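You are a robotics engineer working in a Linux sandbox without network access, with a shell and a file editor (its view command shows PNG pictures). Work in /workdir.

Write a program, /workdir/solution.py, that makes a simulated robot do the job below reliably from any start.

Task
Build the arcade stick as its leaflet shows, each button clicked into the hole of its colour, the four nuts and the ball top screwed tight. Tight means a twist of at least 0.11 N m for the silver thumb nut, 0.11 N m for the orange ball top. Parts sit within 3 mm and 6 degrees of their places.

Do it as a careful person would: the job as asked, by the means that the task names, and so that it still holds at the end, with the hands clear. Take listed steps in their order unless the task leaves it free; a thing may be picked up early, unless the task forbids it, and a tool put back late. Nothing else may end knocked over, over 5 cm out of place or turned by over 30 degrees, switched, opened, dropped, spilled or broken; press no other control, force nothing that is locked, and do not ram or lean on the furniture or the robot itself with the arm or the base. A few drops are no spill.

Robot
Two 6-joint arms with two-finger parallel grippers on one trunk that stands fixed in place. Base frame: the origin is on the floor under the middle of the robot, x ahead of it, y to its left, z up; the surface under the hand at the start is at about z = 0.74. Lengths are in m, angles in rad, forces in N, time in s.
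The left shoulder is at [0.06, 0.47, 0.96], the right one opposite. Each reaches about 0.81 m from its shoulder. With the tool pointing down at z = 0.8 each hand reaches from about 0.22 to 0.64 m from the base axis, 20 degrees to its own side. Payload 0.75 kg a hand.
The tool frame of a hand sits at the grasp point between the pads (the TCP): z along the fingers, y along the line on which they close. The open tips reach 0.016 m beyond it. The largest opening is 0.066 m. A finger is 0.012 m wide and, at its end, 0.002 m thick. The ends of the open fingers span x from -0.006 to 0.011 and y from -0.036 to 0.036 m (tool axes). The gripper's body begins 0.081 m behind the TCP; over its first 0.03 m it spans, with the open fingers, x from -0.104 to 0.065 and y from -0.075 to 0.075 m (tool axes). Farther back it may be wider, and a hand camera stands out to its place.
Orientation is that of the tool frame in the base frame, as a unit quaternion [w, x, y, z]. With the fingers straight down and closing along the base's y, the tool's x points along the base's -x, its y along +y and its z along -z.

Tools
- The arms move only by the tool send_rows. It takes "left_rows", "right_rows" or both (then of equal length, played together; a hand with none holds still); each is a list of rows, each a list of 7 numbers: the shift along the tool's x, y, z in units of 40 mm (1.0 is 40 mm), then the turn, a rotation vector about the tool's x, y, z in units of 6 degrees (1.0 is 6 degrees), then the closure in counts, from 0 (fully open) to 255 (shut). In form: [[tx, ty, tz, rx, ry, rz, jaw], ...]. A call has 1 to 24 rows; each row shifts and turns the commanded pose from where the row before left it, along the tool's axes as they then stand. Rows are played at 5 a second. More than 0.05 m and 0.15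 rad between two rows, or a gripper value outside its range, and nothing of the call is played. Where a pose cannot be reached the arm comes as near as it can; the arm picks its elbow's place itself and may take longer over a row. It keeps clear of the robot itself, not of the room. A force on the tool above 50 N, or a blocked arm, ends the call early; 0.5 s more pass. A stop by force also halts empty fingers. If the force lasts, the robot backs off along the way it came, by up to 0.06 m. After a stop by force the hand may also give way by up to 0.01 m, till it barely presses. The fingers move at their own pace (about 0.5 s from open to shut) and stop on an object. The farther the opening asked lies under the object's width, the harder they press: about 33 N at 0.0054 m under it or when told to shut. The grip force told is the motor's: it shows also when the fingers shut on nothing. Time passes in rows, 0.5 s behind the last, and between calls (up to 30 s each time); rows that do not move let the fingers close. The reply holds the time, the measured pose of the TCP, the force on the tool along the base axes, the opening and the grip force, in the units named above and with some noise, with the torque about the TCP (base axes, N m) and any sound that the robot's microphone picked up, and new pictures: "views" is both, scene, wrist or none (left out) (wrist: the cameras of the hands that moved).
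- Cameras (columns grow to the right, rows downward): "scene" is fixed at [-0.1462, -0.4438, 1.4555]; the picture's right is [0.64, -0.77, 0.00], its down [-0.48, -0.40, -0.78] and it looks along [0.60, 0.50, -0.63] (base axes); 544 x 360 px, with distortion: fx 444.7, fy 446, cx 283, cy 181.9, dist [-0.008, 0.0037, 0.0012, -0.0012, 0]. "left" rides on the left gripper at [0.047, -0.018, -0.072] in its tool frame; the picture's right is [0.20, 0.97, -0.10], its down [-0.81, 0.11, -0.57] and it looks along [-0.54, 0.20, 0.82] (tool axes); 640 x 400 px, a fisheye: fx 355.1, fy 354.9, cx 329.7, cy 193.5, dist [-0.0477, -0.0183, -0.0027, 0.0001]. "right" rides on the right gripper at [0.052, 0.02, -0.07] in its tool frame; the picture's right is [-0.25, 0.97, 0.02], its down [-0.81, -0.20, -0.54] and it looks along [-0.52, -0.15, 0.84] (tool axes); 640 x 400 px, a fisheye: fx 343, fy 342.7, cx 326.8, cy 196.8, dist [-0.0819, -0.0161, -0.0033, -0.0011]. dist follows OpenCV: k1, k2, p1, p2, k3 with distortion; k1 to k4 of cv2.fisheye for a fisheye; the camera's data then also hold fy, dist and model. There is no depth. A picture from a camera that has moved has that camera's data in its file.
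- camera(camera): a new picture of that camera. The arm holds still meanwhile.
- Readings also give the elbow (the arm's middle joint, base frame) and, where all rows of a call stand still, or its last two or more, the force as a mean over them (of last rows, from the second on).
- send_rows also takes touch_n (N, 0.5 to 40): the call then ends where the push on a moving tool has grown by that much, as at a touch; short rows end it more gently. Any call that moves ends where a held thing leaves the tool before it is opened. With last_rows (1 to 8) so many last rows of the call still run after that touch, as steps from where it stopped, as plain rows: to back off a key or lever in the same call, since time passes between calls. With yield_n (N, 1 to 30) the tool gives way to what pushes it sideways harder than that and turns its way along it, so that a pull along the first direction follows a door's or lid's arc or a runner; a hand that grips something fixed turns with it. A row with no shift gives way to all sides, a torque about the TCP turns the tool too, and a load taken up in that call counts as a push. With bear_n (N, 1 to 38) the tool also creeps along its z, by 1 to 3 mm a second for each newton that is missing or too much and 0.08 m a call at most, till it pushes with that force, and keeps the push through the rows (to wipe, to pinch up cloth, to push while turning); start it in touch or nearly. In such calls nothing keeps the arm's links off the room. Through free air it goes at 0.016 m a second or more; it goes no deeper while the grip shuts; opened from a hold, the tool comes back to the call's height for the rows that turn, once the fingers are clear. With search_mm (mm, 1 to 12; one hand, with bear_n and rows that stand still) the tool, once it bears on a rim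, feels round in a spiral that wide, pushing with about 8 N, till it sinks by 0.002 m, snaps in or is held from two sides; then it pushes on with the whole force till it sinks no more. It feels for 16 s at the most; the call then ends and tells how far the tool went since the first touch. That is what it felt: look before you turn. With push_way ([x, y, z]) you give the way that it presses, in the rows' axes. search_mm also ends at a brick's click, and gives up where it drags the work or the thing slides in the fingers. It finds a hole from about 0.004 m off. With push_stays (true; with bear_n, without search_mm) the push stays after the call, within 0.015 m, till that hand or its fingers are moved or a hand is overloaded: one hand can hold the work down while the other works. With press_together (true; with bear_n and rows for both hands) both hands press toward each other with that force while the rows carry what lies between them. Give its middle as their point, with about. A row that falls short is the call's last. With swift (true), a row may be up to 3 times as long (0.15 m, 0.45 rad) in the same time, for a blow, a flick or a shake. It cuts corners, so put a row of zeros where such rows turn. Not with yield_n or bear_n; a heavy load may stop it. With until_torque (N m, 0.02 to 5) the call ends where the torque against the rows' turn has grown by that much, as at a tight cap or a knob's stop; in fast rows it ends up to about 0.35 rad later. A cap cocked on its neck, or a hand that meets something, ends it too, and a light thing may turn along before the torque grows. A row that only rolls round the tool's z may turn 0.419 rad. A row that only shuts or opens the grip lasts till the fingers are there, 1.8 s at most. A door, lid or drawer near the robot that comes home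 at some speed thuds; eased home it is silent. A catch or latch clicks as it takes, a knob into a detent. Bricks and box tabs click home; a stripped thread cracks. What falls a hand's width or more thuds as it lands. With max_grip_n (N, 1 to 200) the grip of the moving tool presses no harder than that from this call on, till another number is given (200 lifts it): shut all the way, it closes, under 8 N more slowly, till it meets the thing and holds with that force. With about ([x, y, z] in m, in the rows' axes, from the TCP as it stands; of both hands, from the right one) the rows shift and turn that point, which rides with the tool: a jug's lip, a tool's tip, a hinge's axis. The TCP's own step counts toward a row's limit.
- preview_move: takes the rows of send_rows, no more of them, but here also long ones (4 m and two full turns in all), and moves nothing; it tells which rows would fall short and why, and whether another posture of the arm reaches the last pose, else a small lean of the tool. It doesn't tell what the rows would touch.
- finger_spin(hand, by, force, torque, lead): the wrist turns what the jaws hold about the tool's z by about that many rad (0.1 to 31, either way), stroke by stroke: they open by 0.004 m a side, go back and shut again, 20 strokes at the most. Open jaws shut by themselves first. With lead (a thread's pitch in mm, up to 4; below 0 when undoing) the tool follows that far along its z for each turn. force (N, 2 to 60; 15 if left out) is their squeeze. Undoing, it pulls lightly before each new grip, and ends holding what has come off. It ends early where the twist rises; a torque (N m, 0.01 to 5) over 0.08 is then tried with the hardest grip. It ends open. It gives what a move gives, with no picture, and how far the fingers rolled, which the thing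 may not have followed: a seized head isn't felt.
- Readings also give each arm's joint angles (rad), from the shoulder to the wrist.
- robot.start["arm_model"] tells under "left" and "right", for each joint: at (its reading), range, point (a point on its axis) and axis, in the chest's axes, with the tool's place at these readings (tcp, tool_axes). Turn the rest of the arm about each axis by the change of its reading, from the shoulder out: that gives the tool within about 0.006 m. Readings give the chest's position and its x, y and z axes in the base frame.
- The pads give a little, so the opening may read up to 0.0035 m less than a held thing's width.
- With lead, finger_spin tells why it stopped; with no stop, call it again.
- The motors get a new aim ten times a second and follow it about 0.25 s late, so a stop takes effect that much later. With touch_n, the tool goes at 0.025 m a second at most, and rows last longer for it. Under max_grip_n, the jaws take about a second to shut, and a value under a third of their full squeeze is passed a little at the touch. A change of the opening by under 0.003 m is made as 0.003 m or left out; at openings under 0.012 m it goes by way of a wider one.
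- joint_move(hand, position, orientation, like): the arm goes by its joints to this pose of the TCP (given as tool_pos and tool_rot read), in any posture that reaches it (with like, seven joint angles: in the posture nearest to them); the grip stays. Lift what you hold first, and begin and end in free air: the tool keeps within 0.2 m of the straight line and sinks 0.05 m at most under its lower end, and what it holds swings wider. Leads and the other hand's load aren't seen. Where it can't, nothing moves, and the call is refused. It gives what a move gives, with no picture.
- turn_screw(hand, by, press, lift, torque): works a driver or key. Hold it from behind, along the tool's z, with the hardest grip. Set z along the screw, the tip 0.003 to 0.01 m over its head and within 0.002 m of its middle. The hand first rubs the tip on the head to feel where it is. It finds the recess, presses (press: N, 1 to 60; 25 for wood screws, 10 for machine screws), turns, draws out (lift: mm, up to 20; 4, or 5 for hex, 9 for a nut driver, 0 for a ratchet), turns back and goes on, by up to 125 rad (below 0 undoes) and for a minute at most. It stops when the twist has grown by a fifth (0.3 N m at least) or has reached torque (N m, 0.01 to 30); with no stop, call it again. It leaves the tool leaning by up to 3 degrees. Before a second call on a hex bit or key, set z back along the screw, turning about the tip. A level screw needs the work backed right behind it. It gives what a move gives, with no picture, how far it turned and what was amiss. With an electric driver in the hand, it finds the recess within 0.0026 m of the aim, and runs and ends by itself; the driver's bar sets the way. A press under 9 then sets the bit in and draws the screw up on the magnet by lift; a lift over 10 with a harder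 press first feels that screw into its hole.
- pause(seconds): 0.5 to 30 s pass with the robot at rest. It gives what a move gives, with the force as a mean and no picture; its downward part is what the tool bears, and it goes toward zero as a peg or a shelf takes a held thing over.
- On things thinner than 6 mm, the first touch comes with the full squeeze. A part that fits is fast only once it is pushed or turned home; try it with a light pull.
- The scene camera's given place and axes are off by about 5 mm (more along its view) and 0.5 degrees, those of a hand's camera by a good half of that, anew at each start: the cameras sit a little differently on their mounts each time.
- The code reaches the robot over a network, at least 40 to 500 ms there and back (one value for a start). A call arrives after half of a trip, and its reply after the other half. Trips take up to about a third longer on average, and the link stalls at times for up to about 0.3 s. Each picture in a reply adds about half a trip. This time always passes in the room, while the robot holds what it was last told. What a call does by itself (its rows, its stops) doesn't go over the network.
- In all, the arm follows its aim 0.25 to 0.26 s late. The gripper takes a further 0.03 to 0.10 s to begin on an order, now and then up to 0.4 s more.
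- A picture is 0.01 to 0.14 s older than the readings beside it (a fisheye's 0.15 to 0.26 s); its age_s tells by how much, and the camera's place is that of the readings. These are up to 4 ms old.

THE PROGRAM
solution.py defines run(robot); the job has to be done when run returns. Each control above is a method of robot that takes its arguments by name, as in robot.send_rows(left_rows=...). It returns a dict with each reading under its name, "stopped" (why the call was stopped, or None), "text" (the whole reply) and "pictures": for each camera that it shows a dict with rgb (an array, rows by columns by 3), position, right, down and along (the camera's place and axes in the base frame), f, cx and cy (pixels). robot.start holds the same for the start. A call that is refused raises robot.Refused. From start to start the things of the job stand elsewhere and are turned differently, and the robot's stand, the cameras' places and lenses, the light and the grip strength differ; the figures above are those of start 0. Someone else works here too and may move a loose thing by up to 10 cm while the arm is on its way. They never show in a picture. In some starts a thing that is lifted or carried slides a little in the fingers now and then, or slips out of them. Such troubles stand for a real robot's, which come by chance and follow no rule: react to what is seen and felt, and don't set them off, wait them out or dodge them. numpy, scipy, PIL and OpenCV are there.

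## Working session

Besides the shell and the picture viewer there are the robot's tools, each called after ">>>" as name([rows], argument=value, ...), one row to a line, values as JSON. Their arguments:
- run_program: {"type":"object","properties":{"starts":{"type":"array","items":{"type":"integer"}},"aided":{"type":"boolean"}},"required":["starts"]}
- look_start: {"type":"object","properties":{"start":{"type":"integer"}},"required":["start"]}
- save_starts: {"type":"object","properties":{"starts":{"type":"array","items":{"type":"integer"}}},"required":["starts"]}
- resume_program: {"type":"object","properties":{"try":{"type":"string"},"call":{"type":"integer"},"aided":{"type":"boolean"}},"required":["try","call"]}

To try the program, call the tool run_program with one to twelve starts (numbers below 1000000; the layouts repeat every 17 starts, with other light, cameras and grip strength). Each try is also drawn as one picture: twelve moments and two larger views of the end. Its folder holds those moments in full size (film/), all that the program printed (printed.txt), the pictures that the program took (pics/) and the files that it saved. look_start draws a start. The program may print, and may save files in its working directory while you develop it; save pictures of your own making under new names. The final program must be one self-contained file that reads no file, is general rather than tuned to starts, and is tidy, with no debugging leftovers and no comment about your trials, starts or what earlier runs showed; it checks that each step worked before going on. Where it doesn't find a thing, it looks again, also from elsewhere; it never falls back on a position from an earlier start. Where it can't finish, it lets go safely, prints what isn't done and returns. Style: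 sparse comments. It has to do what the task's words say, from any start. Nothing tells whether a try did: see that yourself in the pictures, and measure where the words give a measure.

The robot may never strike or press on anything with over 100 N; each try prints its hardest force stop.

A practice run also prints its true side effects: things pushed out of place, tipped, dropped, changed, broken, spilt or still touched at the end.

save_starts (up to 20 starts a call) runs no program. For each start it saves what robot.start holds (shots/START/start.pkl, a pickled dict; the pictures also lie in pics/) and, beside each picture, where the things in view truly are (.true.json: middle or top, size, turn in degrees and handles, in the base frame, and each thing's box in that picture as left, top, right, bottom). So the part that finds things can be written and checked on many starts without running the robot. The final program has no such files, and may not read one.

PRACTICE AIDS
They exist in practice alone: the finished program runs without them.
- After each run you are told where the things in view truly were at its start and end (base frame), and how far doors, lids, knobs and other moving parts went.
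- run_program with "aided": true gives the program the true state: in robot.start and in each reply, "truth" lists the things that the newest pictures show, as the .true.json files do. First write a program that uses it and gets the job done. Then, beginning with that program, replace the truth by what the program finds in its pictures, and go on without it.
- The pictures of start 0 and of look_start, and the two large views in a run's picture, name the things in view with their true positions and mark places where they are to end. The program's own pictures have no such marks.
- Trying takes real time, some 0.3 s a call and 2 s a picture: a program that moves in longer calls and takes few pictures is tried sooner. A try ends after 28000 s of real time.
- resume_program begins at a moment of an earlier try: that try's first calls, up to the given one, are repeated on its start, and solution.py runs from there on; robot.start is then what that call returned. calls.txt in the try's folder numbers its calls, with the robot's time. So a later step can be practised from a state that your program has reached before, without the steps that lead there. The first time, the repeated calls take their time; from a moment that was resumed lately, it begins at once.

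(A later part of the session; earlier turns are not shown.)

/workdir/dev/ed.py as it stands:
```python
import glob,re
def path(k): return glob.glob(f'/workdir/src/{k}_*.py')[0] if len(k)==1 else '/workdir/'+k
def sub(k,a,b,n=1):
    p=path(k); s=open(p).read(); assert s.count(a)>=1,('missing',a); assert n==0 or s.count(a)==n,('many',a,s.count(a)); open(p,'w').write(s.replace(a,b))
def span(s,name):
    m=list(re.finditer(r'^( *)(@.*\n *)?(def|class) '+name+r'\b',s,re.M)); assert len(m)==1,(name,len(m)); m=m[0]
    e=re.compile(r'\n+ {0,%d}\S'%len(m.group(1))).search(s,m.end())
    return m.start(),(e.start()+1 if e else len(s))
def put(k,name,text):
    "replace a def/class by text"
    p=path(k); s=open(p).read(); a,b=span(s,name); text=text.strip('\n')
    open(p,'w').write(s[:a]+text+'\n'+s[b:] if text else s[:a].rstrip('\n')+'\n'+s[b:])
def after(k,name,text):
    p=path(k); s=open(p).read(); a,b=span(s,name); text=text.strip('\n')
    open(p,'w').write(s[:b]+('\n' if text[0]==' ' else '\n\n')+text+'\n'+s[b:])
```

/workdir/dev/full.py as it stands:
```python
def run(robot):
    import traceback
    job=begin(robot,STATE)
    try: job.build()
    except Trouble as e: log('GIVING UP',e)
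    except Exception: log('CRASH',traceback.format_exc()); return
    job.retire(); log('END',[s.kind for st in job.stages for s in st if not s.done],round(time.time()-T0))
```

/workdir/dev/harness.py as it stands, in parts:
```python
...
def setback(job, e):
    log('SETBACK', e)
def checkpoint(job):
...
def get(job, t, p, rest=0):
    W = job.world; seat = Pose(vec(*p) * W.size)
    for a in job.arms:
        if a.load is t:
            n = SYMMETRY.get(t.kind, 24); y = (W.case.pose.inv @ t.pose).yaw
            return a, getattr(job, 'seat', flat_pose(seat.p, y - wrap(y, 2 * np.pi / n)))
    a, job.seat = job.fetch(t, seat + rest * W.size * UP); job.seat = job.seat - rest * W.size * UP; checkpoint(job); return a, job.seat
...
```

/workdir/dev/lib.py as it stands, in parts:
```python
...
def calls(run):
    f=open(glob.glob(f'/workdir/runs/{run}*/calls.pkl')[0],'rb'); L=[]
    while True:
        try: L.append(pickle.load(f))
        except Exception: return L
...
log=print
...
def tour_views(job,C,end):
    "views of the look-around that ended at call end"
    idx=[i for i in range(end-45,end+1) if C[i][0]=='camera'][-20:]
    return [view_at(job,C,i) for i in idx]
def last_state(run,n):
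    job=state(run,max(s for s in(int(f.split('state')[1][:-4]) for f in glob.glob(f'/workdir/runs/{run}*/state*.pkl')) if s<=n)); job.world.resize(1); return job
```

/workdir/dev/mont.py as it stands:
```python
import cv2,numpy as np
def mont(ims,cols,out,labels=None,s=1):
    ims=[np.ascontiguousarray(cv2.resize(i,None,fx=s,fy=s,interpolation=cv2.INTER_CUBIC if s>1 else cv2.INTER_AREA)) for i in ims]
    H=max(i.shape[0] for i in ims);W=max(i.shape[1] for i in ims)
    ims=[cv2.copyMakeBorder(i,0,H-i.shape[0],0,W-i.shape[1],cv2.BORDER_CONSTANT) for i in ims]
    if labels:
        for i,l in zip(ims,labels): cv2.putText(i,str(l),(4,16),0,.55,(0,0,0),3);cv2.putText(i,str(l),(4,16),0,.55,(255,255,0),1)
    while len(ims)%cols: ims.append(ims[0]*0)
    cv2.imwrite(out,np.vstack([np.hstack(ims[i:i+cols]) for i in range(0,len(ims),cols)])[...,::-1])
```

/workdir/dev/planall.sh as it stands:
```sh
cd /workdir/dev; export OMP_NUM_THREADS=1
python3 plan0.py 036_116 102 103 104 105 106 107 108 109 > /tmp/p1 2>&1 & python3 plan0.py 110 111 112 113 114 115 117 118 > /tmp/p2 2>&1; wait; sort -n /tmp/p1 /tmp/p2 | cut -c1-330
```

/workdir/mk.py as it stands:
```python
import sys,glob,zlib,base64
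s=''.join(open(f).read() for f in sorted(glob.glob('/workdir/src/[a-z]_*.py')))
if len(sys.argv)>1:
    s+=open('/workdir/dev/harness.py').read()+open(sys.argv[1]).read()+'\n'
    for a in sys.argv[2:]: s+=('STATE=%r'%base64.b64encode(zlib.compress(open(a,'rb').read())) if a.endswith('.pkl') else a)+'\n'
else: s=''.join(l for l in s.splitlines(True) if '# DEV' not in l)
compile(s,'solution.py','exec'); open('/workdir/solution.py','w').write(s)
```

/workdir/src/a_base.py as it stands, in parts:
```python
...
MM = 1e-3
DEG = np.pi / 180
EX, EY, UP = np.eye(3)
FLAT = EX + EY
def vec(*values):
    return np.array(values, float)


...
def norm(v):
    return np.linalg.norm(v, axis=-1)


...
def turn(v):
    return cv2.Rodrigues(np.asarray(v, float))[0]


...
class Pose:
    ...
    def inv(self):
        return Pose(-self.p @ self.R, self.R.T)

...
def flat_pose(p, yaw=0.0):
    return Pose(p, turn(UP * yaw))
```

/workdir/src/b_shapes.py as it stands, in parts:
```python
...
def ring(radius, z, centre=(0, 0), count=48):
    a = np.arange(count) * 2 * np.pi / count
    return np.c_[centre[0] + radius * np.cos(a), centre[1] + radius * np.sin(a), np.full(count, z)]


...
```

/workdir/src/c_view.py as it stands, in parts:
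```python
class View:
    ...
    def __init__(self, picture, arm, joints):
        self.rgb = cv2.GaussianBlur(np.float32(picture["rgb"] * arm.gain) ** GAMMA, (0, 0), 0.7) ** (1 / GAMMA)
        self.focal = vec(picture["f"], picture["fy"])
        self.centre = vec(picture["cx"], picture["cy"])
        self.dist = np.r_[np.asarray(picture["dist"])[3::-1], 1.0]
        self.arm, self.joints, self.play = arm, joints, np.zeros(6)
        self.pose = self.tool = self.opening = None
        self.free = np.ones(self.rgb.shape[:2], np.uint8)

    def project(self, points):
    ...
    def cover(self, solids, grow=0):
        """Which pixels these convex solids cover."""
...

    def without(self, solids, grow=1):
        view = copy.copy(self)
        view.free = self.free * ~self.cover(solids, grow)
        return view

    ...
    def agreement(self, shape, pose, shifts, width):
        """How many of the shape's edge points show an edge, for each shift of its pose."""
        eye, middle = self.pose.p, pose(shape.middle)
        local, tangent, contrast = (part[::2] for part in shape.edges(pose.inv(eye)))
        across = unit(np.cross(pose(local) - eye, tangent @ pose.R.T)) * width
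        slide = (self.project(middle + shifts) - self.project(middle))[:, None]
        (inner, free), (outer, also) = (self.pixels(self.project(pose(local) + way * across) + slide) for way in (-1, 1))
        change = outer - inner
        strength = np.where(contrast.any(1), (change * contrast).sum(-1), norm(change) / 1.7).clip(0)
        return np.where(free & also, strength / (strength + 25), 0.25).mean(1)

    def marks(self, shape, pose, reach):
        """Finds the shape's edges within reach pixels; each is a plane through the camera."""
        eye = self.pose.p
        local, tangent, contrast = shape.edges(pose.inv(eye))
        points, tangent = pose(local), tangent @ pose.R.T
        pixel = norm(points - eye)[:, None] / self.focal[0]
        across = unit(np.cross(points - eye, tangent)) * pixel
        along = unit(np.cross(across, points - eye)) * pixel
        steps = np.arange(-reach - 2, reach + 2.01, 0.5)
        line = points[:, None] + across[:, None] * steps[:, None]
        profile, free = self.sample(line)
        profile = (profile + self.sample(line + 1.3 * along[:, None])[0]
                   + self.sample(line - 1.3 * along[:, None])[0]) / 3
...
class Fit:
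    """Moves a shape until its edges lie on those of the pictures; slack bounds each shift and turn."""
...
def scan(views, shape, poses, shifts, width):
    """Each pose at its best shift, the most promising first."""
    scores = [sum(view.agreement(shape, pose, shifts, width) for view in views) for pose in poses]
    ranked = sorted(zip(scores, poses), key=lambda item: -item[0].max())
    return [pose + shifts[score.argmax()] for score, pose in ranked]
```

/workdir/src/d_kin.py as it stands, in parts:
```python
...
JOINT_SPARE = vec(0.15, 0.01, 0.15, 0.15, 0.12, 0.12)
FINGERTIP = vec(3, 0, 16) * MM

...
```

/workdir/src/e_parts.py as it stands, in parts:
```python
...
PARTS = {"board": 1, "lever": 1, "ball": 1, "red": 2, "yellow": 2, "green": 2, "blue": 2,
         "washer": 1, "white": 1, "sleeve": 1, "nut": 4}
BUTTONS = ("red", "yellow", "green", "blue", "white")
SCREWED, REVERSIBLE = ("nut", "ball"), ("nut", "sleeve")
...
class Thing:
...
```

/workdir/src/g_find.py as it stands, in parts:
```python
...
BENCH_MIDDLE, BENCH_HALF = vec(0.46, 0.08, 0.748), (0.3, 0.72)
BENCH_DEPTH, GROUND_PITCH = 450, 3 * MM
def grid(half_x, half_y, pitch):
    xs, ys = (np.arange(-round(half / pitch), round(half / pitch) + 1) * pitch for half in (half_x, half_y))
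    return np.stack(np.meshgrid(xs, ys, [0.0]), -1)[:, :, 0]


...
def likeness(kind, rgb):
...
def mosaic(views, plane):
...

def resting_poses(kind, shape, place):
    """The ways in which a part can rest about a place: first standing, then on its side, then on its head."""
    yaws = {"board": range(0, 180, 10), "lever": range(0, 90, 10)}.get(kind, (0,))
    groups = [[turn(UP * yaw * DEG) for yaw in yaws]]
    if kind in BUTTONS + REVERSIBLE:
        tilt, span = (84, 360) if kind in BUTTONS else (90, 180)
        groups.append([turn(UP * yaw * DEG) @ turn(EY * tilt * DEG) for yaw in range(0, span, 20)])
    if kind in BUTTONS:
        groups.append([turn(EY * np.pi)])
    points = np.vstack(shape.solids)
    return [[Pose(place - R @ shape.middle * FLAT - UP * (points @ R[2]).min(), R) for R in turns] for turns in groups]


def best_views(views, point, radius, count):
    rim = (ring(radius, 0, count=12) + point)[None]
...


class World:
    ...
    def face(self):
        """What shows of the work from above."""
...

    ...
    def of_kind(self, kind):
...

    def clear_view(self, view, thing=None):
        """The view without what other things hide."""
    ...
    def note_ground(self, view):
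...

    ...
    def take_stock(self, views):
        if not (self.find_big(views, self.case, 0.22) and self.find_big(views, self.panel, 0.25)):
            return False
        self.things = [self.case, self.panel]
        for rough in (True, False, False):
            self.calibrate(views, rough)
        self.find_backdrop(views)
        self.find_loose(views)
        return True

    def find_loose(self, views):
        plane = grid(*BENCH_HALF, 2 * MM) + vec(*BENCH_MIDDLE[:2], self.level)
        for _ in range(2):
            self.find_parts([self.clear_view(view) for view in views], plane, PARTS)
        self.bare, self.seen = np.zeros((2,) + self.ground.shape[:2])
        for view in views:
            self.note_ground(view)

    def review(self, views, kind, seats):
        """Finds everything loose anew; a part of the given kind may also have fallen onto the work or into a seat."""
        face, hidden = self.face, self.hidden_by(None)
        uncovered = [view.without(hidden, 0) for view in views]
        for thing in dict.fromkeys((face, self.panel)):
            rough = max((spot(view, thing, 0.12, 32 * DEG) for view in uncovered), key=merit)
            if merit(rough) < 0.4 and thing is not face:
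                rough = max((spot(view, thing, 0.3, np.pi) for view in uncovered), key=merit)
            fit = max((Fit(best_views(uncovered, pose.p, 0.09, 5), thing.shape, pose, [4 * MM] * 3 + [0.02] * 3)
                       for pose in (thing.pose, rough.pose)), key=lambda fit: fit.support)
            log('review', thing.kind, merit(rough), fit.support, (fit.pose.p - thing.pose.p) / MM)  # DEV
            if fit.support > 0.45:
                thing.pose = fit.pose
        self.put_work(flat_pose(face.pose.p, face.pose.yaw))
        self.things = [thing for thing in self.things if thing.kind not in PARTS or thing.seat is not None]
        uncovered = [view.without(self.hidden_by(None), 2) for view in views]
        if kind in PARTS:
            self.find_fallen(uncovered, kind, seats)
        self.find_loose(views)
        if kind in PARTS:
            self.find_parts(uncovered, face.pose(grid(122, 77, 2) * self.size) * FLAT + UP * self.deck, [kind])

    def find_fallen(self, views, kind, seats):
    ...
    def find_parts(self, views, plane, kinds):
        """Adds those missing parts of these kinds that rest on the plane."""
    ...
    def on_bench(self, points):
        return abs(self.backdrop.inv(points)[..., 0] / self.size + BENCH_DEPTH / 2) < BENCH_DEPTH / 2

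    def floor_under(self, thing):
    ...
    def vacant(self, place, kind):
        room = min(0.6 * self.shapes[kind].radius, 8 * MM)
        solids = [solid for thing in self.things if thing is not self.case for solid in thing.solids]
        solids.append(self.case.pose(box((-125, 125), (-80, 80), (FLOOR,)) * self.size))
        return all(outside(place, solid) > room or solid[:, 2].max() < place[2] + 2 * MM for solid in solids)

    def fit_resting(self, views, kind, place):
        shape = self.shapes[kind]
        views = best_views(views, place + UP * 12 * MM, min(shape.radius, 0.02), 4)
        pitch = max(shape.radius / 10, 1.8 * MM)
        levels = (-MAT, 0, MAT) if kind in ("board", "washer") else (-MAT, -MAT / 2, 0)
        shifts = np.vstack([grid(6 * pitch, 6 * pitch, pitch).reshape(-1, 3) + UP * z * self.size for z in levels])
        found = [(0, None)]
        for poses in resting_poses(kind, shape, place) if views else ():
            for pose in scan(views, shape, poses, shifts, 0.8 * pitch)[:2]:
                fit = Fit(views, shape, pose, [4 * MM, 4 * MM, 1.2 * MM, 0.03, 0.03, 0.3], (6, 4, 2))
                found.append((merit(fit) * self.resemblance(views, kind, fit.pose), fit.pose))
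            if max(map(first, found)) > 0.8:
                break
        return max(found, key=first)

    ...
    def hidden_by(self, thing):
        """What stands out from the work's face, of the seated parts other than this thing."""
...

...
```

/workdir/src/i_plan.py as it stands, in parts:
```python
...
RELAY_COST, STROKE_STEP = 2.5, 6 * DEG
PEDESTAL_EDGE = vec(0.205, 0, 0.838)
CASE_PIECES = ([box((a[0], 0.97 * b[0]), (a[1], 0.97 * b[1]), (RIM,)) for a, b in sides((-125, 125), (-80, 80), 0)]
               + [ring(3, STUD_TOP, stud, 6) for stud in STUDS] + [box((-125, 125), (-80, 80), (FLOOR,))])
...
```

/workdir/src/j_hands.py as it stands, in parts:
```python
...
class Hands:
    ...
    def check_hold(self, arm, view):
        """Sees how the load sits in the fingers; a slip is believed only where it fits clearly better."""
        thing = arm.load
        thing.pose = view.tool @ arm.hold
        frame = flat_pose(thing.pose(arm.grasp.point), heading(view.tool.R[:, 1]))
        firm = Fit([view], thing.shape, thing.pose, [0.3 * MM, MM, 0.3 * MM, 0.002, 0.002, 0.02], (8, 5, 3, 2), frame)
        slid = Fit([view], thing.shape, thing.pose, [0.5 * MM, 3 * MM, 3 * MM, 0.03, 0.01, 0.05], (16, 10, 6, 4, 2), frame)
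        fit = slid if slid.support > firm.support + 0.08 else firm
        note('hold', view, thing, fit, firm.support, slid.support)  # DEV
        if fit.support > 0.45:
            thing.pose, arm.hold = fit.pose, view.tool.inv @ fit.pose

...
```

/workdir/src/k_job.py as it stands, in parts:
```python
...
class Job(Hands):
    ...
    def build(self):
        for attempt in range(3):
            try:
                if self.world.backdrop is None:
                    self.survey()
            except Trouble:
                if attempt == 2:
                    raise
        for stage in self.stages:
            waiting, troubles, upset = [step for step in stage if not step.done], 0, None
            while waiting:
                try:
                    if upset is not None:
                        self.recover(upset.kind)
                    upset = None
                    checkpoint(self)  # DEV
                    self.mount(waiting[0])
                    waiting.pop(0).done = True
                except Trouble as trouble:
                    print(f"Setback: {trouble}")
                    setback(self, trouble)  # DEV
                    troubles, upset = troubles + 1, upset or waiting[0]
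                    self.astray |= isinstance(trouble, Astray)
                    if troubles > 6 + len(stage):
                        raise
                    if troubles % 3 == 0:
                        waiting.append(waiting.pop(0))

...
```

```bash
cd /workdir && cat > /tmp/e.py <<'E'
import sys; sys.path.insert(0,'/workdir/dev')
from ed import *
sub('c','''        self.pose = self.tool = self.opening = None
        self.free = np.ones(self.rgb.shape[:2], np.uint8)
''','''        self.pose = self.tool = self.opening = None
        self.free, self.floor = np.ones(self.rgb.shape[:2], np.uint8), 0.0
''')
sub('c','''    def without(self, solids, grow=1):
        view = copy.copy(self)
        view.free = self.free * ~self.cover(solids, grow)
''','''    def without(self, solids, grow=1, below=0.0):
        view = copy.copy(self)
        view.free, view.floor = self.free * ~self.cover(solids, grow), max(self.floor, below)
''')
sub('c','''        local, tangent, contrast = (part[::2] for part in shape.edges(pose.inv(eye)))
''','''        local, tangent, contrast = (part[::2] for part in self.edges(shape, pose))
''')
sub('c','''        local, tangent, contrast = shape.edges(pose.inv(eye))
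''','''        local, tangent, contrast = self.edges(shape, pose)
''')
after('c','pixels','''
    def edges(self, shape, pose):
        edges = shape.edges(pose.inv(self.pose.p))
        heights = pose(edges[0])[:, 2]
        return [part[heights >= min(self.floor, heights.max())] for part in edges]
''')
put('g','resting_poses','''
def resting_poses(kind, shape, place, cocked=False):
    """The ways in which a part can rest about a place: standing, on its side, on its head, or cocked in a hole."""
    yaws = {"board": range(0, 180, 10), "lever": range(0, 90, 10)}.get(kind, (0,))
    groups = [[turn(UP * yaw * DEG) for yaw in yaws]]
    tilts = ((84, 180) + (25, 45, 65) * cocked) * (kind in BUTTONS) + (90,) * (kind in REVERSIBLE)
    for tilt in tilts:
        groups.append([turn(UP * yaw * DEG) @ turn(EY * tilt * DEG) for yaw in range(0, {90: 180, 180: 1}.get(tilt, 360), 20)])
    points = np.vstack(shape.solids)
    return [[Pose(place - R @ shape.middle * FLAT - UP * ((points @ R[2]).min() + 5 * MM * (0.2 < R[2, 2] < 0.99)), R)
             for R in turns] for turns in groups]
''')
put('g','find_loose','''
    def find_loose(self, views, lost=None, fallen=()):
        """Adds the missing parts that rest on the bench; fallen holds graded poses elsewhere for the lost kind."""
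        plane = grid(*BENCH_HALF, 2 * MM) + vec(*BENCH_MIDDLE[:2], self.level)
        for _ in range(2):
            clear, kinds = [self.clear_view(view) for view in views], list(filter(self.missing, PARTS))
            pictures = layers(clear, plane) if kinds else None
            for kind in kinds:
                found = self.search(clear, pictures, plane, kind) + list(fallen) * (kind == lost)
                for grade, pose in sorted(found, key=first, reverse=True):
                    if grade > 0.45 and self.missing(kind) and self.vacant(pose(self.shapes[kind].middle), kind):
                        self.things.append(Thing(kind, pose, self.shapes))
                        self.things[-1].merit = grade  # DEV
                    elif grade > 0.45: log('   rej', kind, round(grade, 2), (pose.p / MM).round())  # DEV
        self.bare, self.seen = np.zeros((2,) + self.ground.shape[:2])
        for view in views:
            self.note_ground(view)
''')
after('g','mosaic','''
def layers(views, plane):
    return {height: mosaic(views, plane + UP * height * MM) for height in (1, 12, 33)}
''')
after('g','of_kind','''
    def missing(self, kind):
        return PARTS[kind] - len(self.of_kind(kind))
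''')
sub('g','''        uncovered = [view.without(self.hidden_by(None), 2) for view in views]
        if kind in PARTS:
            self.find_fallen(uncovered, kind, seats)
        self.find_loose(views)
        if kind in PARTS:
            self.find_parts(uncovered, face.pose(grid(122, 77, 2) * self.size) * FLAT + UP * self.deck, [kind])
''','''        self.find_loose(views, kind, self.search_work(views, kind, seats) if kind in PARTS else ())
''')
put('g','find_fallen','''
    def search_work(self, views, kind, seats):
        """Graded poses of a part that has fallen onto the work or into one of these seats."""
        views, shape = [view.without(self.hidden_by(None), 2, self.deck - MM) for view in views], self.shapes[kind]
        plane = self.face.pose(grid(122, 77, 2) * self.size) * FLAT + UP * self.deck
        found = self.search(views, layers(views, plane), plane, kind)
        for seat in seats:
            pose = self.case.pose @ seat
            place = pose.p * FLAT + UP * self.deck
            rgb = mosaic(views, place + ring(4 * MM, 0)[None])
            if kind not in BUTTONS or np.mean(likeness(kind, rgb) * (rgb.max(-1) > 95)) > 0.5:
                fit = Fit(best_views(views, place, 0.02, 4), shape, pose, [0.5 * MM, 0.5 * MM, 4 * MM] + [0.01] * 3)
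                found.append((1.2 * fit.support * (norm(fit.pose.p - pose.p) < 8 * MM), fit.pose))
                found += [self.fit_resting(views, kind, place, True)] * (kind in BUTTONS)
        log('   fallen?', kind, [(round(g, 2), (p.p / MM).round().tolist(), round(p.tilt / DEG)) for g, p in found if g > 0.3])  # DEV
        return found
''')
put('g','find_parts','''
    def search(self, views, pictures, plane, kind):
        """Graded poses of parts of a kind that rest on the plane."""
        likes = [np.float32(likeness(kind, pictures[height])) for height in ((33,) if kind == "lever" else (1, 12))]
        spread = self.shapes[kind].radius / norm(plane[0, 1] - plane[0, 0])
        score = np.max([cv2.GaussianBlur(like, (0, 0), 0.55 * spread) - cv2.GaussianBlur(like, (0, 0), 1.6 * spread)
                        for like in likes], axis=0) * np.where(self.on_bench(plane), 1, 0.3)
        peaks = (score == ndimage.maximum_filter(score, int(spread) * 2 + 1)) & (score > 0.03)
        places = [place for place in plane[peaks][np.argsort(-score[peaks])] if self.vacant(place, kind)]
        found = []
        for place in places[:self.missing(kind) + 10]:
            if sum(grade > 0.8 for grade, _ in found) < self.missing(kind):
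                found.append(self.fit_resting(views, kind, place))
        return found
''')
sub('g','''        solids = [solid for thing in self.things if thing is not self.case for solid in thing.solids]
''','''        solids = [solid for thing in self.things[1:] if thing.seat is None for solid in thing.solids]
''')
sub('g','def fit_resting(self, views, kind, place):','def fit_resting(self, views, kind, place, cocked=False):')
sub('g','''        for poses in resting_poses(kind, shape, place) if views else ():
            for pose in scan(views, shape, poses, shifts, 0.8 * pitch)[:2]:
                fit = Fit(views, shape, pose, [4 * MM, 4 * MM, 1.2 * MM, 0.03, 0.03, 0.3], (6, 4, 2))
''','''        slack = vec(4 * MM, 4 * MM, 1.2 * MM, 0.03, 0.03, 0.3) * (vec(1, 1, 3, 6, 6, 1) if cocked else 1)
        for poses in resting_poses(kind, shape, place, cocked) if views else ():
            for pose in scan(views, shape, poses, shifts, 0.8 * pitch)[:2]:
                fit = Fit(views, shape, pose, slack, (6, 4, 2))
''')
sub('g','''                found += [self.fit_resting(views, kind, place, True)] * (kind in BUTTONS)
''','''                if kind in BUTTONS:
                    found.append(self.fit_resting(views, kind, place, True))
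''')
sub('j','''        slid = Fit([view], thing.shape, thing.pose, [0.5 * MM, 3 * MM, 3 * MM, 0.03, 0.01, 0.05], (16, 10, 6, 4, 2), frame)
''','''        slid = max((Fit([view], thing.shape, thing.pose @ flat_pose(0 * UP, twist), [0.5 * MM, 3 * MM, 3 * MM, 0.03, 0.01, 0.05],
                        (16, 10, 6, 4, 2), frame) for twist in ((0, -0.5, 0.5) if thing.kind == "lever" else (0,))), key=merit)
''')
E
python3 /tmp/e.py; cat > /tmp/a.py <<'E'
import sys; sys.path.insert(0,'/workdir/dev')
from lib import *
ims=[]
for run,e,kind in(('036_start128',296,'red'),('036_start128',702,'red'),('036_start128',702,'yellow'),('036_start128',702,'green'),('036_start128',760,'blue'),('036_start116',284,'red'),('036_start116',349,'red'),('036_start116',406,'red'),('036_start116',485,'yellow'),('036_start116',921,'blue'))[int(sys.argv[1])::2]:
    C=calls(run); job=last_state(run,e-1); W=job.world; V=tour_views(job,C,e); t0=time.time()
    for t in W.of_kind(kind): t.seat=None
    print(run,e,kind); W.review(V,kind,[Pose(s.place*W.size) for s in sum(job.stages,[]) if s.kind in BUTTONS and not s.placed])
    print('  =>',[(round(t.merit,2),(t.pose.p/MM).round().tolist(),round(t.pose.tilt/DEG)) for t in W.of_kind(kind)],len(W.things),round(time.time()-t0))
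    print('  truth',[(np.round(t['centre'],3).tolist(),t['tilt']) for c in C[e-30:e] for t in c[2].get('truth',[]) if kind in t['name']][-2:])
E
export OMP_NUM_THREADS=1; python3 /tmp/a.py 0 > /tmp/p1 2>&1 & python3 /tmp/a.py 1 > /tmp/p2 2>&1; wait; cat /tmp/p1 /tmp/p2 | sed 's/np.float64//g; s/\.0,/,/g' | grep -v review | cut -c1-260
```

```text
036_start128 296 red
   fallen? red []
  => [((0.83), [489, -265, 742.0], 2), ((0.62), [412, -67, 743.0], 3)] 20 8
  truth [([0.494, -0.265, 0.757], 0), ([0.417, -0.066, 0.758], 6)]
036_start128 702 yellow
   fallen? yellow [((0.72), [566, 74, 776.0], 1), ((1.06), [572, 75, 769.0], 0), ((0.81), [571, 76, 771.0], 6)]
   rej yellow 0.81 [571.  76. 771.]
   rej yellow 0.72 [566.  74. 776.]
  => [((1.06), [572, 75, 769.0], 0), ((0.68), [420, -35, 756.0], 82)] 20 7
  truth [([0.577, 0.075, 0.784], 0), ([0.417, -0.025, 0.759], 84)]
036_start128 760 blue
   fallen? blue [((0.45), [548, 20, 780.0], 3)]
  => [((0.91), [506, -118, 743.0], 0), ((0.86), [385, 57, 743.0], 1)] 20 8
  truth [([0.39, 0.057, 0.757], 0), ([0.512, -0.118, 0.757], 0)]
036_start116 349 red
   fallen? red [((0.64), [473, 115, 801.0], 177), ((0.63), [470, 124, 782.0], 35)]
   rej red 0.63 [470. 124. 782.]
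  => [((0.94), [209, -250, 731.0], 1), ((0.64), [473, 115, 801.0], 177)] 20 5
  truth [([0.211, -0.249, 0.744], 0), ([0.473, 0.118, 0.792], 34)]
036_start116 485 yellow
   fallen? yellow [((0.78), [445, 35, 785.0], 1), ((0.53), [466, 49, 766.0], 0), ((0.41), [460, 45, 776.0], 16), ((0.68), [454, 17, 760.0], 0), ((0.35), [456, 11, 782.0], 66)]
   rej yellow 0.68 [454.  17. 760.]
   rej yellow 0.53 [466.  49. 766.]
   rej washer 0.68 [ 155. -439.  732.]
  => [((0.83), [261, -183, 739.0], 1), ((0.78), [445, 35, 785.0], 1)] 20 7
  truth [([0.262, -0.182, 0.751], 0), ([0.446, 0.038, 0.797], 0)]
036_start128 702 red
   fallen? red [((0.72), [563, 110, 775.0], 1), ((1.05), [569, 111, 769.0], 0), ((0.8), [565, 111, 773.0], 1)]
   rej red 0.8 [565. 111. 773.]
   rej red 0.72 [563. 110. 775.]
  => [((1.05), [569, 111, 769.0], 0), ((0.8), [413, -67, 742.0], 3)] 20 8
  truth [([0.574, 0.111, 0.784], 0), ([0.417, -0.066, 0.757], 0)]
036_start128 702 green
   fallen? green [((0.5), [560, 47, 774.0], 0), ((1.05), [564, 41, 769.0], 0), ((0.58), [560, 41, 773.0], 14)]
   rej green 0.58 [560.  41. 773.]
   rej green 0.5 [560.  47. 774.]
  => [((1.05), [564, 41, 769.0], 0), ((0.86), [466, -57, 742.0], 1)] 20 8
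  truth [([0.47, -0.056, 0.757], 0), ([0.569, 0.041, 0.784], 0)]
036_start116 284 red
   fallen? red [((0.71), [441, 126, 798.0], 84), ((0.35), [503, 112, 772.0], 2)]
   rej washer 0.67 [345. 109. 746.]
  => [((0.88), [209, -250, 731.0], 1), ((0.71), [441, 126, 798.0], 84)] 20 6
  truth [([0.211, -0.249, 0.744], 0), ([0.438, 0.115, 0.799], 84)]
036_start116 406 red
   fallen? red [((0.62), [472, 118, 778.0], 6), ((0.73), [472, 121, 778.0], 17)]
   rej red 0.62 [472. 118. 778.]
  => [((0.95), [209, -251, 730.0], 1), ((0.73), [472, 121, 778.0], 17)] 20 8
  truth [([0.211, -0.249, 0.744], 0), ([0.472, 0.119, 0.79], 20)]
036_start116 921 blue
   fallen? blue [((0.62), [486, 11, 769.0], 1), ((0.95), [487, 10, 766.0], 1), ((0.79), [488, 11, 766.0], 5)]
   rej blue 0.79 [488.  11. 766.]
   rej blue 0.62 [486.  11. 769.]
  => [((0.95), [487, 10, 766.0], 1), ((0.79), [385, -65, 752.0], 82)] 20 7
  truth [([0.397, -0.07, 0.753], 84), ([0.397, -0.07, 0.753], 84)]
```

```bash
cd /workdir && cat > /tmp/e.py <<'E'
import sys; sys.path.insert(0,'/workdir/dev')
from ed import *
sub('g','(norm(fit.pose.p - pose.p) < 8 * MM), fit.pose))','(norm(fit.pose.p - pose.p - 2 * MM * UP) < 5.5 * MM), fit.pose))')
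sub('g','''        return abs(self.backdrop.inv(points)[..., 0] / self.size + BENCH_DEPTH / 2) < BENCH_DEPTH / 2
''','''        depth = -self.backdrop.inv(points)[..., 0] / self.size
        return (depth > 0) & (depth < BENCH_DEPTH) & (points[..., 0] > PEDESTAL_EDGE[0] - 0.02)
''')
sub('i','PEDESTAL_EDGE = vec(0.205, 0, 0.838)\n','')
sub('d','FINGERTIP = vec(3, 0, 16) * MM','FINGERTIP, PEDESTAL_EDGE = vec(3, 0, 16) * MM, vec(0.205, 0, 0.838)')
after('h','Astray','''
# A picture that shows too little can also make a fit break down.
SETBACKS = (Trouble, ValueError, IndexError, cv2.error)
''')
sub('k','except Trouble','except SETBACKS',0)
sub('k','self.astray |= isinstance(trouble, Astray)','self.astray |= type(trouble) is not Trouble')
sub('dev/harness.py',"    log('SETBACK', e)","    import traceback\n    log('SETBACK', e if isinstance(e, Trouble) else traceback.format_exc())")
E
python3 /tmp/e.py; sed -n 8,22p src/h_arm.py; python3 mk.py dev/full.py && echo ok
```

```text
class Trouble(Exception):
    """A step did not work out and has to be looked at again."""


class Astray(Trouble):
    """A thing is not where it was believed to be."""


# A picture that shows too little can also make a fit break down.
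SETBACKS = (Trouble, ValueError, IndexError, cv2.error)


class Arm(Linkage):
    """Moves one arm by true poses, aiming beyond them by what its soft joints are learnt to lag."""
ok
```

>>> run_program(starts=[120,135,145,130])

```text
start 120: the program ran to its end; ended at 1788 s after 878 calls; force stops 0; side effects: none; picture: runs/037_start120/film.png
truly, at the start (base frame, m): encoder board middle [0.552, -0.33, 0.757], turned -103.0 degrees; lever unit middle [0.588, -0.221, 0.783], turned -108.0 degrees; control panel middle [0.574, 0.232, 0.758], turned -16.0 degrees; shaft sleeve middle [0.404, 0.215, 0.759], turned -120.0 degrees; dust washer middle [0.401, -0.008, 0.752], turned 86.0 degrees; silver thumb nut middle [0.424, -0.05, 0.75], turned -53.0 degrees; silver thumb nut middle [0.359, 0.019, 0.75], turned -129.0 degrees; silver thumb nut middle [0.526, 0.139, 0.75], turned -103.0 degrees; silver thumb nut middle [0.442, 0.053, 0.75], turned 101.0 degrees; red arcade button middle [0.322, -0.157, 0.757], turned -58.0 degrees; red arcade button middle [0.491, -0.357, 0.757], turned -33.0 degrees; yellow arcade button middle [0.416, -0.191, 0.757], turned 102.0 degrees; yellow arcade button middle [0.372, -0.315, 0.757], turned -177.0 degrees; green arcade button middle [0.438, -0.439, 0.749], turned -61.0 degrees; green arcade button middle [0.318, -0.401, 0.749], turned -21.0 degrees; blue arcade button middle [0.511, -0.21, 0.757], turned 138.0 degrees
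truly, at the end (base frame, m): control panel middle [0.539, -0.017, 0.788], turned -104.0 degrees; shaft sleeve middle [0.556, 0.051, 0.801], turned -18.0 degrees; dust washer middle [0.556, 0.05, 0.791], turned 109.0 degrees; silver thumb nut middle [0.575, -0.135, 0.796], turned -177.0 degrees; silver thumb nut middle [0.453, -0.105, 0.796], turned 19.0 degrees; silver thumb nut middle [0.626, 0.071, 0.796], turned 134.0 degrees; silver thumb nut middle [0.504, 0.101, 0.796], turned -127.0 degrees; red arcade button middle [0.517, 0.008, 0.784], turned -3.0 degrees; red arcade button middle [0.553, -0.001, 0.784], turned -89.0 degrees; yellow arcade button middle [0.556, -0.037, 0.784], turned -167.0 degrees; yellow arcade button middle [0.52, -0.028, 0.784], turned -68.0 degrees; green arcade button middle [0.547, -0.071, 0.784], turned 71.0 degrees; green arcade button middle [0.512, -0.062, 0.784], turned -95.0 degrees; blue arcade button middle [0.535, -0.104, 0.784], turned 172.0 degrees; blue arcade button middle [0.5, -0.095, 0.784], turned -58.0 degrees; small start button middle [0.587, -0.063, 0.784], turned -157.0 degrees
Setback: the ball did not get tight

start 135: the program ran to its end; ended at 2024 s after 1002 calls; force stops 0; side effects: none; picture: runs/037_start135/film.png
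truly, at the start (base frame, m): encoder board middle [0.628, -0.147, 0.753], turned 82.0 degrees; lever unit middle [0.654, 0.0, 0.78], turned -107.0 degrees; control panel middle [0.49, 0.407, 0.755], turned 24.0 degrees; shaft sleeve middle [0.344, 0.026, 0.755], turned 121.0 degrees; dust washer middle [0.38, 0.123, 0.748], turned -110.0 degrees; silver thumb nut middle [0.349, 0.228, 0.746], turned -105.0 degrees; silver thumb nut middle [0.343, 0.136, 0.746], turned 106.0 degrees; silver thumb nut middle [0.41, 0.275, 0.746], turned 28.0 degrees; silver thumb nut middle [0.412, 0.179, 0.746], turned -44.0 degrees; red arcade button middle [0.502, -0.206, 0.753], turned 38.0 degrees; red arcade button middle [0.454, -0.053, 0.753], turned 23.0 degrees; yellow arcade button middle [0.664, -0.084, 0.753], turned 47.0 degrees; yellow arcade button middle [0.349, -0.105, 0.753], turned -96.0 degrees; green arcade button middle [0.347, -0.011, 0.753], turned -170.0 degrees; green arcade button middle [0.685, -0.206, 0.753], turned -35.0 degrees; blue arcade button middle [0.393, -0.216, 0.753], turned 32.0 degrees
truly, at the end (base frame, m): control panel middle [0.532, 0.152, 0.785], turned -91.0 degrees; dust washer middle [0.536, 0.222, 0.788], turned -94.0 degrees; silver thumb nut middle [0.471, 0.262, 0.794], turned 91.0 degrees; silver thumb nut middle [0.467, 0.044, 0.794], turned -35.0 degrees; silver thumb nut middle [0.6, 0.259, 0.794], turned -89.0 degrees; silver thumb nut middle [0.595, 0.042, 0.794], turned 76.0 degrees; red arcade button middle [0.505, 0.173, 0.781], turned 87.0 degrees; red arcade button middle [0.543, 0.172, 0.781], turned 95.0 degrees; yellow arcade button middle [0.516, 0.137, 0.781], turned 145.0 degrees; yellow arcade button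 middle [0.554, 0.136, 0.781], turned -89.0 degrees; green arcade button middle [0.553, 0.1, 0.781], turned -172.0 degrees; green arcade button middle [0.515, 0.101, 0.781], turned -56.0 degrees; blue arcade button middle [0.511, 0.066, 0.781], turned -36.0 degrees; blue arcade button middle [0.548, 0.065, 0.781], turned -40.0 degrees; small start button middle [0.591, 0.117, 0.781], turned 153.0 degrees; orange ball top middle [0.535, 0.223, 0.833], turned -25.0 degrees
Setback: the case is not where it was
Setback: the left arm: stopped in row 2 (left hand): the held thing left the tool; the commanded pose is now the measured one
Setback: the left arm: stopped in row 2 (left hand): the held thing left the tool; the commanded pose is now the measured one
Setback: the ball did not get tight
Setback: the left arm: stopped in row 2 (left hand): the held thing left the tool; the commanded pose is now the measured one
Setback: the left arm: stopped in row 2 (left hand): the held thing left the tool; the commanded pose is now the measured one
Setback: the left arm: stopped in row 2 (left hand): the held thing left the tool; the commanded pose is now the measured one
Setback: the left arm: stopped in row 2 (left hand): the held thing left the tool; the commanded pose is now the measured one
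Setback: the left arm: stopped in row 2 (left hand): the held thing left the tool; the commanded pose is now the measured one

start 145: the program ran to its end; ended at 2037 s after 925 calls; force stops 2, the hardest at 54 N; side effects: none; picture: runs/037_start145/film.png
truly, at the start (base frame, m): encoder board middle [0.572, -0.205, 0.757], turned -59.0 degrees; lever unit middle [0.562, -0.077, 0.783], turned 87.0 degrees; control panel middle [0.592, 0.345, 0.758], turned -12.0 degrees; shaft sleeve middle [0.4, 0.2, 0.759], turned -148.0 degrees; dust washer middle [0.414, 0.104, 0.752], turned -107.0 degrees; silver thumb nut middle [0.435, 0.329, 0.75], turned -81.0 degrees; silver thumb nut middle [0.47, 0.253, 0.75], turned 42.0 degrees; silver thumb nut middle [0.467, 0.179, 0.75], turned -113.0 degrees; silver thumb nut middle [0.476, 0.212, 0.75], turned 81.0 degrees; red arcade button middle [0.494, -0.265, 0.757], turned -6.0 degrees; red arcade button middle [0.341, -0.046, 0.757], turned -84.0 degrees; yellow arcade button middle [0.417, -0.122, 0.757], turned -127.0 degrees; yellow arcade button middle [0.317, -0.115, 0.757], turned 40.0 degrees; green arcade button middle [0.329, -0.252, 0.75], turned 146.0 degrees; green arcade button middle [0.439, -0.081, 0.757], turned -29.0 degrees; blue arcade button middle [0.39, 0.057, 0.757], turned -83.0 degrees
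truly, at the end (base frame, m): lever unit middle [0.546, 0.187, 0.788], turned -106.0 degrees; control panel middle [0.526, 0.121, 0.788], turned -106.0 degrees; shaft sleeve middle [0.546, 0.188, 0.801], turned -139.0 degrees; dust washer middle [0.405, 0.11, 0.745], turned -104.0 degrees; silver thumb nut middle [0.616, 0.205, 0.796], turned -31.0 degrees; silver thumb nut middle [0.557, 0.002, 0.796], turned -98.0 degrees; silver thumb nut middle [0.437, 0.038, 0.796], turned -16.0 degrees; silver thumb nut middle [0.497, 0.24, 0.796], turned -140.0 degrees; red arcade button middle [0.506, 0.147, 0.784], turned 133.0 degrees; red arcade button middle [0.541, 0.136, 0.784], turned -31.0 degrees; yellow arcade button middle [0.507, 0.11, 0.784], turned -104.0 degrees; yellow arcade button middle [0.542, 0.1, 0.784], turned 60.0 degrees; green arcade button middle [0.497, 0.077, 0.784], turned -115.0 degrees; green arcade button middle [0.532, 0.067, 0.784], turned -41.0 degrees; blue arcade button middle [0.519, 0.035, 0.784], turned 154.0 degrees; blue arcade button middle [0.484, 0.045, 0.784], turned 96.0 degrees
Setback: the nut did not go in
Setback: the right arm: stopped in row 5 (right hand): the held thing left the tool; the commanded pose is now the measured one
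Setback: the red button is not where it was
Setback: the left arm: stopped in row 4 (left hand): the force on the tool passed its limit at 50 N (the readings are from after the stop); the commanded pose is now the measured one
Setback: the fingers missed the washer
Setback: the fingers did not get down to the washer
Setback: the fingers missed the washer
Setback: the fingers missed the washer
Setback: the fingers did not get down to the washer
Setback: the fingers missed the washer
Setback: the left arm: stopped in row 5 (left hand): the force on the tool passed its limit at 54 N (the readings are from after the stop); the commanded pose is now the measured one

start 130: the program ran to its end; ended at 2472 s after 1217 calls; force stops 0; side effects: av power console plug was pushed out of place; picture: runs/037_start130/film.png
truly, at the start (base frame, m): encoder board middle [0.569, -0.017, 0.753], turned -83.0 degrees; lever unit middle [0.596, 0.076, 0.779], turned 91.0 degrees; control panel middle [0.404, 0.506, 0.755], turned 10.0 degrees; shaft sleeve middle [0.266, 0.163, 0.739], turned 97.0 degrees; dust washer middle [0.328, 0.225, 0.749], turned 95.0 degrees; silver thumb nut middle [0.277, 0.373, 0.747], turned -161.0 degrees; silver thumb nut middle [0.299, 0.201, 0.747], turned -101.0 degrees; silver thumb nut middle [0.315, 0.375, 0.747], turned -89.0 degrees; silver thumb nut middle [0.341, 0.345, 0.747], turned -173.0 degrees; red arcade button middle [0.278, -0.058, 0.748], turned 97.0 degrees; red arcade button middle [0.4, 0.051, 0.754], turned -132.0 degrees; yellow arcade button middle [0.334, 0.299, 0.754], turned -1.0 degrees; yellow arcade button middle [0.473, -0.037, 0.754], turned -155.0 degrees; green arcade button middle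 [0.385, -0.119, 0.746], turned -155.0 degrees; green arcade button middle [0.499, -0.11, 0.748], turned -24.0 degrees; blue arcade button middle [0.636, -0.106, 0.746], turned -100.0 degrees
truly, at the end (base frame, m): lever unit middle [0.452, 0.33, 0.784], turned -174.0 degrees; control panel middle [0.461, 0.264, 0.784], turned -84.0 degrees; shaft sleeve middle [0.453, 0.33, 0.796], turned -20.0 degrees; dust washer middle [0.328, 0.225, 0.749], turned 95.0 degrees; silver thumb nut middle [0.412, 0.156, 0.792], turned -78.0 degrees; silver thumb nut middle [0.531, 0.169, 0.792], turned -93.0 degrees; silver thumb nut middle [0.509, 0.372, 0.792], turned -8.0 degrees; silver thumb nut middle [0.389, 0.358, 0.792], turned -117.0 degrees; red arcade button middle [0.433, 0.279, 0.78], turned -46.0 degrees; red arcade button middle [0.468, 0.283, 0.78], turned -113.0 degrees; yellow arcade button middle [0.483, 0.251, 0.78], turned -68.0 degrees; yellow arcade button middle [0.448, 0.247, 0.78], turned -53.0 degrees; green arcade button middle [0.451, 0.214, 0.78], turned -118.0 degrees; green arcade button middle [0.486, 0.218, 0.78], turned 154.0 degrees; blue arcade button middle [0.451, 0.181, 0.78], turned 14.0 degrees; blue arcade button middle [0.486, 0.185, 0.78], turned 41.0 degrees
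Setback: the nut is not on its thread
Setback: the left arm: stopped in row 13 (left hand): the held thing left the tool; the commanded pose is now the measured one
Setback: the left arm: stopped in row 2 (left hand): the held thing left the tool; the commanded pose is now the measured one
Setback: the yellow button is not where it was
Setback: the fingers missed the green button
Setback: the green button is not where it was
Setback: the sleeve does not sit in its place
Setback: the sleeve is not where it was
Setback: the sleeve is not where it was
Setback: there is no way to bring the sleeve to its place
Setback: the sleeve did not go in
Setback: the sleeve did not go in
Setback: the sleeve did not go in
Setback: the sleeve did not go in
```

```bash
cd /workdir; grep "END\|GIVING" runs/037*/log.txt; n=$(grep "LEG ball" runs/037_start120/log.txt | head -1 | cut -d@ -f1); awk -F@ -v a=$n '$1+0>=a' runs/037_start120/log.txt | grep -v CHECK | sed 's/  */ /g; s/\[ /[/g; s/ \]/]/g; s/\(\.[0-9][0-9]\)[0-9]*/\1/g' | cut -c1-130 | awk 'NR<22 || NR%2==0 || NR>75'
```

```text
runs/037_start120/log.txt:878@1788 END [] 4135
runs/037_start130/log.txt:1210@2453 GIVING UP the sleeve did not go in
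runs/037_start130/log.txt:1217@2472 END ['sleeve', 'washer', 'ball'] 4299
runs/037_start135/log.txt:1002@2024 END [] 4222
runs/037_start145/log.txt:921@2027 GIVING UP the left arm: stopped in row 5 (left hand): the force on the tool passed its limit at 54 N (the readings are from after the stop); the commanded pose is now the measured one
runs/037_start145/log.txt:925@2037 END ['washer', 'ball'] 4188
721@1471 #88 work panel 0.83/0.26 [-0.28 -0.31 0.23] [0. 0. -0.]
721@1471 #89 inspect washer 0.95/0.64 [0.58 0.78 0.55] [-0.1 -0. 0.]
721@1471 LEG ball right 40 True [606.65 -294.62 744.84] [549.91 54.6 824.43] 3.94
724@1481 #90 refind ball 0.92/1.00 [-2.31 1.84 0.11] [0. 0. 2.2] 0.91
727@1486 gripped ball 31.9 32.97 [0.06 0.34 -0.09]
729@1488 #91 hold ball 0.87/0.72 [0.17 -0.25 -0.39] [-0. -0. -0.] 0.87 0.88
731@1493 #92 hold ball 0.82/0.72 [0.24 0.16 0.01] [0. 0. -0.1] 0.82 0.80
731@1493 #93 work panel 0.91/0.17 [-0.17 -0.46 -0.65] [-0.1 -0.1 0.1]
733@1497 at [0.26 -0.84 4.85]
734@1499 at [0.07 -0.4 -3.16]
734@1499 at [0.07 -0.4 -3.16]
735@1500 at [-0.36 -0.35 -3.23]
735@1500 at [-0.36 -0.35 -3.23]
736@1502 STROKES left 32.0 1.78
744@1522 swing 0.0 1.78 [0.91 0.54 -1.48] 7.9 0.05 [-0.05 0.25]
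747@1529 swing 1.78 1.78 [0.93 -0.51 -0.86] 9.0 0.12 [1.1 -2.7]
750@1536 swing 3.56 1.78 [0.25 0.46 -0.42] 8.8 0.12 [0.61 -2.79]
753@1543 swing 5.34 1.78 [1.34 0.01 0.07] 8.8 0.1 [1.12 -2.98]
756@1550 swing 7.12 1.78 [1.19 -0.09 -0.65] 7.7 0.13 [1.3 -3.79]
759@1557 swing 8.90 1.78 [1.9 -0.58 -0.88] 8.5 0.08 [1.05 -2.97]
762@1564 swing 10.68 1.78 [1.77 1.54 -1.07] 8.1 0.11 [0.06 -1.14]
765@1571 swing 12.46 1.78 [-0.04 -0.1 0.35] 7.8 0.13 [1.7 -1.57]
771@1585 swing 16.02 1.78 [0.94 -0.41 -0.22] 7.3 0.12 [1.58 -4.88]
777@1599 swing 19.58 1.78 [0.49 0.49 -0.11] 6.8 0.15 [0.87 -3.41]
783@1613 swing 23.14 1.78 [0.74 0.66 -0.58] 8.1 0.14 [0.12 -4.86]
789@1628 swing 26.70 1.78 [-1.72 -1.96 0.53] 6.4 0.14 [2.71 -6.8]
795@1642 swing 30.26 1.78 [1.4 0.9 -0.44] 7.5 0.08 [0.05 -6.26]
801@1656 swing 33.82 1.78 [-0.39 0.52 -0.48] 6.7 0.09 [0.62 -6.74]
807@1668 swing 36.44 0.4 [-0.22 0.51 0.6] 9.2 0.17 [1.54 -6.02]
809@1671 swing 36.44 1.2 [0.84 -0.84 -0.19] 8.5 0.04 [1.54 -6.02]
811@1673 swing 36.44 1.78 [-1.23 -2.16 0.29] 9.2 0.11 [1.54 -6.02]
815@1681 swing 38.22 0.8 [2.18 2.03 -1.14] 9.1 0.04 [-0.48 -6.7]
817@1684 swing 38.22 1.6 [2.4 0.72 -1.16] 9.1 0.06 [-0.48 -6.7]
821@1691 swing 40.00 0.4 [0.57 0.97 -0.13] 10.0 0.15 [0.49 -6.24]
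823@1694 swing 40.00 1.2 [2.57 -0.24 -1.1] 9.2 0.08 [0.49 -6.24]
825@1696 swing 40.00 1.78 [1.04 -0.64 -0.74] 9.5 0.11 [0.49 -6.24]
829@1703 swing 41.78 0.8 [0.91 2.64 -0.65] 9.1 0.08 [-0.2 -5.82]
831@1706 swing 41.78 1.6 [2.2 0.97 -1.18] 9.2 0.12 [-0.2 -5.82]
835@1713 swing 43.56 0.4 [1.08 1.41 -0.22] 9.5 0.19 [0.7 -5.73]
837@1716 swing 43.56 1.2 [4.16 3.49 -1.04] 10.1 0.16 [0.7 -5.73]
839@1719 swing 43.56 1.78 [4.38 1.51 -0.9] 10.4 0.34 [0.7 -5.73]
843@1726 swing 45.34 0.5 [0.81 4.35 2.12] 9.0 0.25 [2. -4.37]
845@1729 swing 45.34 1.3 [3.84 1.43 0.52] 9.1 0.23 [2. -4.37]
847@1732 SETBACK the ball did not get tight
855@1748 swing 47.04 0.4 [-0.57 1.31 1.39] 8.6 0.21 [-0.51 2.34]
857@1751 swing 47.04 1.2 [1.34 1.83 -0.15] 9.4 0.13 [-0.51 2.34]
859@1754 swing 47.04 1.78 [-1.43 -1.37 1.16] 9.9 0.24 [-0.51 2.34]
863@1762 swing 48.82 0.8 [-0.12 3.23 -0.04] 10.0 0.18 [-1.58 0.9]
865@1764 swing 48.82 1.6 [0.47 0.81 -1.51] 8.5 0.2 [-1.58 0.9]
866@1766 swing 48.82 1.78 [-0.58 0.45 -0.42] 9.3 0.21 [-1.58 0.9]
869@1772 swing 50.60 0.4 [-1.6 2.66 1.62] 9.4 0.21 [-1.16 1.29]
870@1773 swing 50.60 0.8 [-0.15 3.02 1.36] 9.5 0.21 [-1.16 1.29]
871@1774 swing 50.60 1.2 [2.61 2.86 -0.29] 9.7 0.21 [-1.16 1.29]
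872@1776 swing 50.60 1.6 [2.91 2.17 -0.93] 9.2 0.21 [-1.16 1.29]
873@1777 swing 50.60 1.78 [2.33 1.84 -0.62] 9.7 0.32 [-1.16 1.29]
876@1781 #94 work panel 0.81/0.27 [-1.31 3.15 1.16] [0.1 0.2 -0.3]
878@1788 END [] 4135
```

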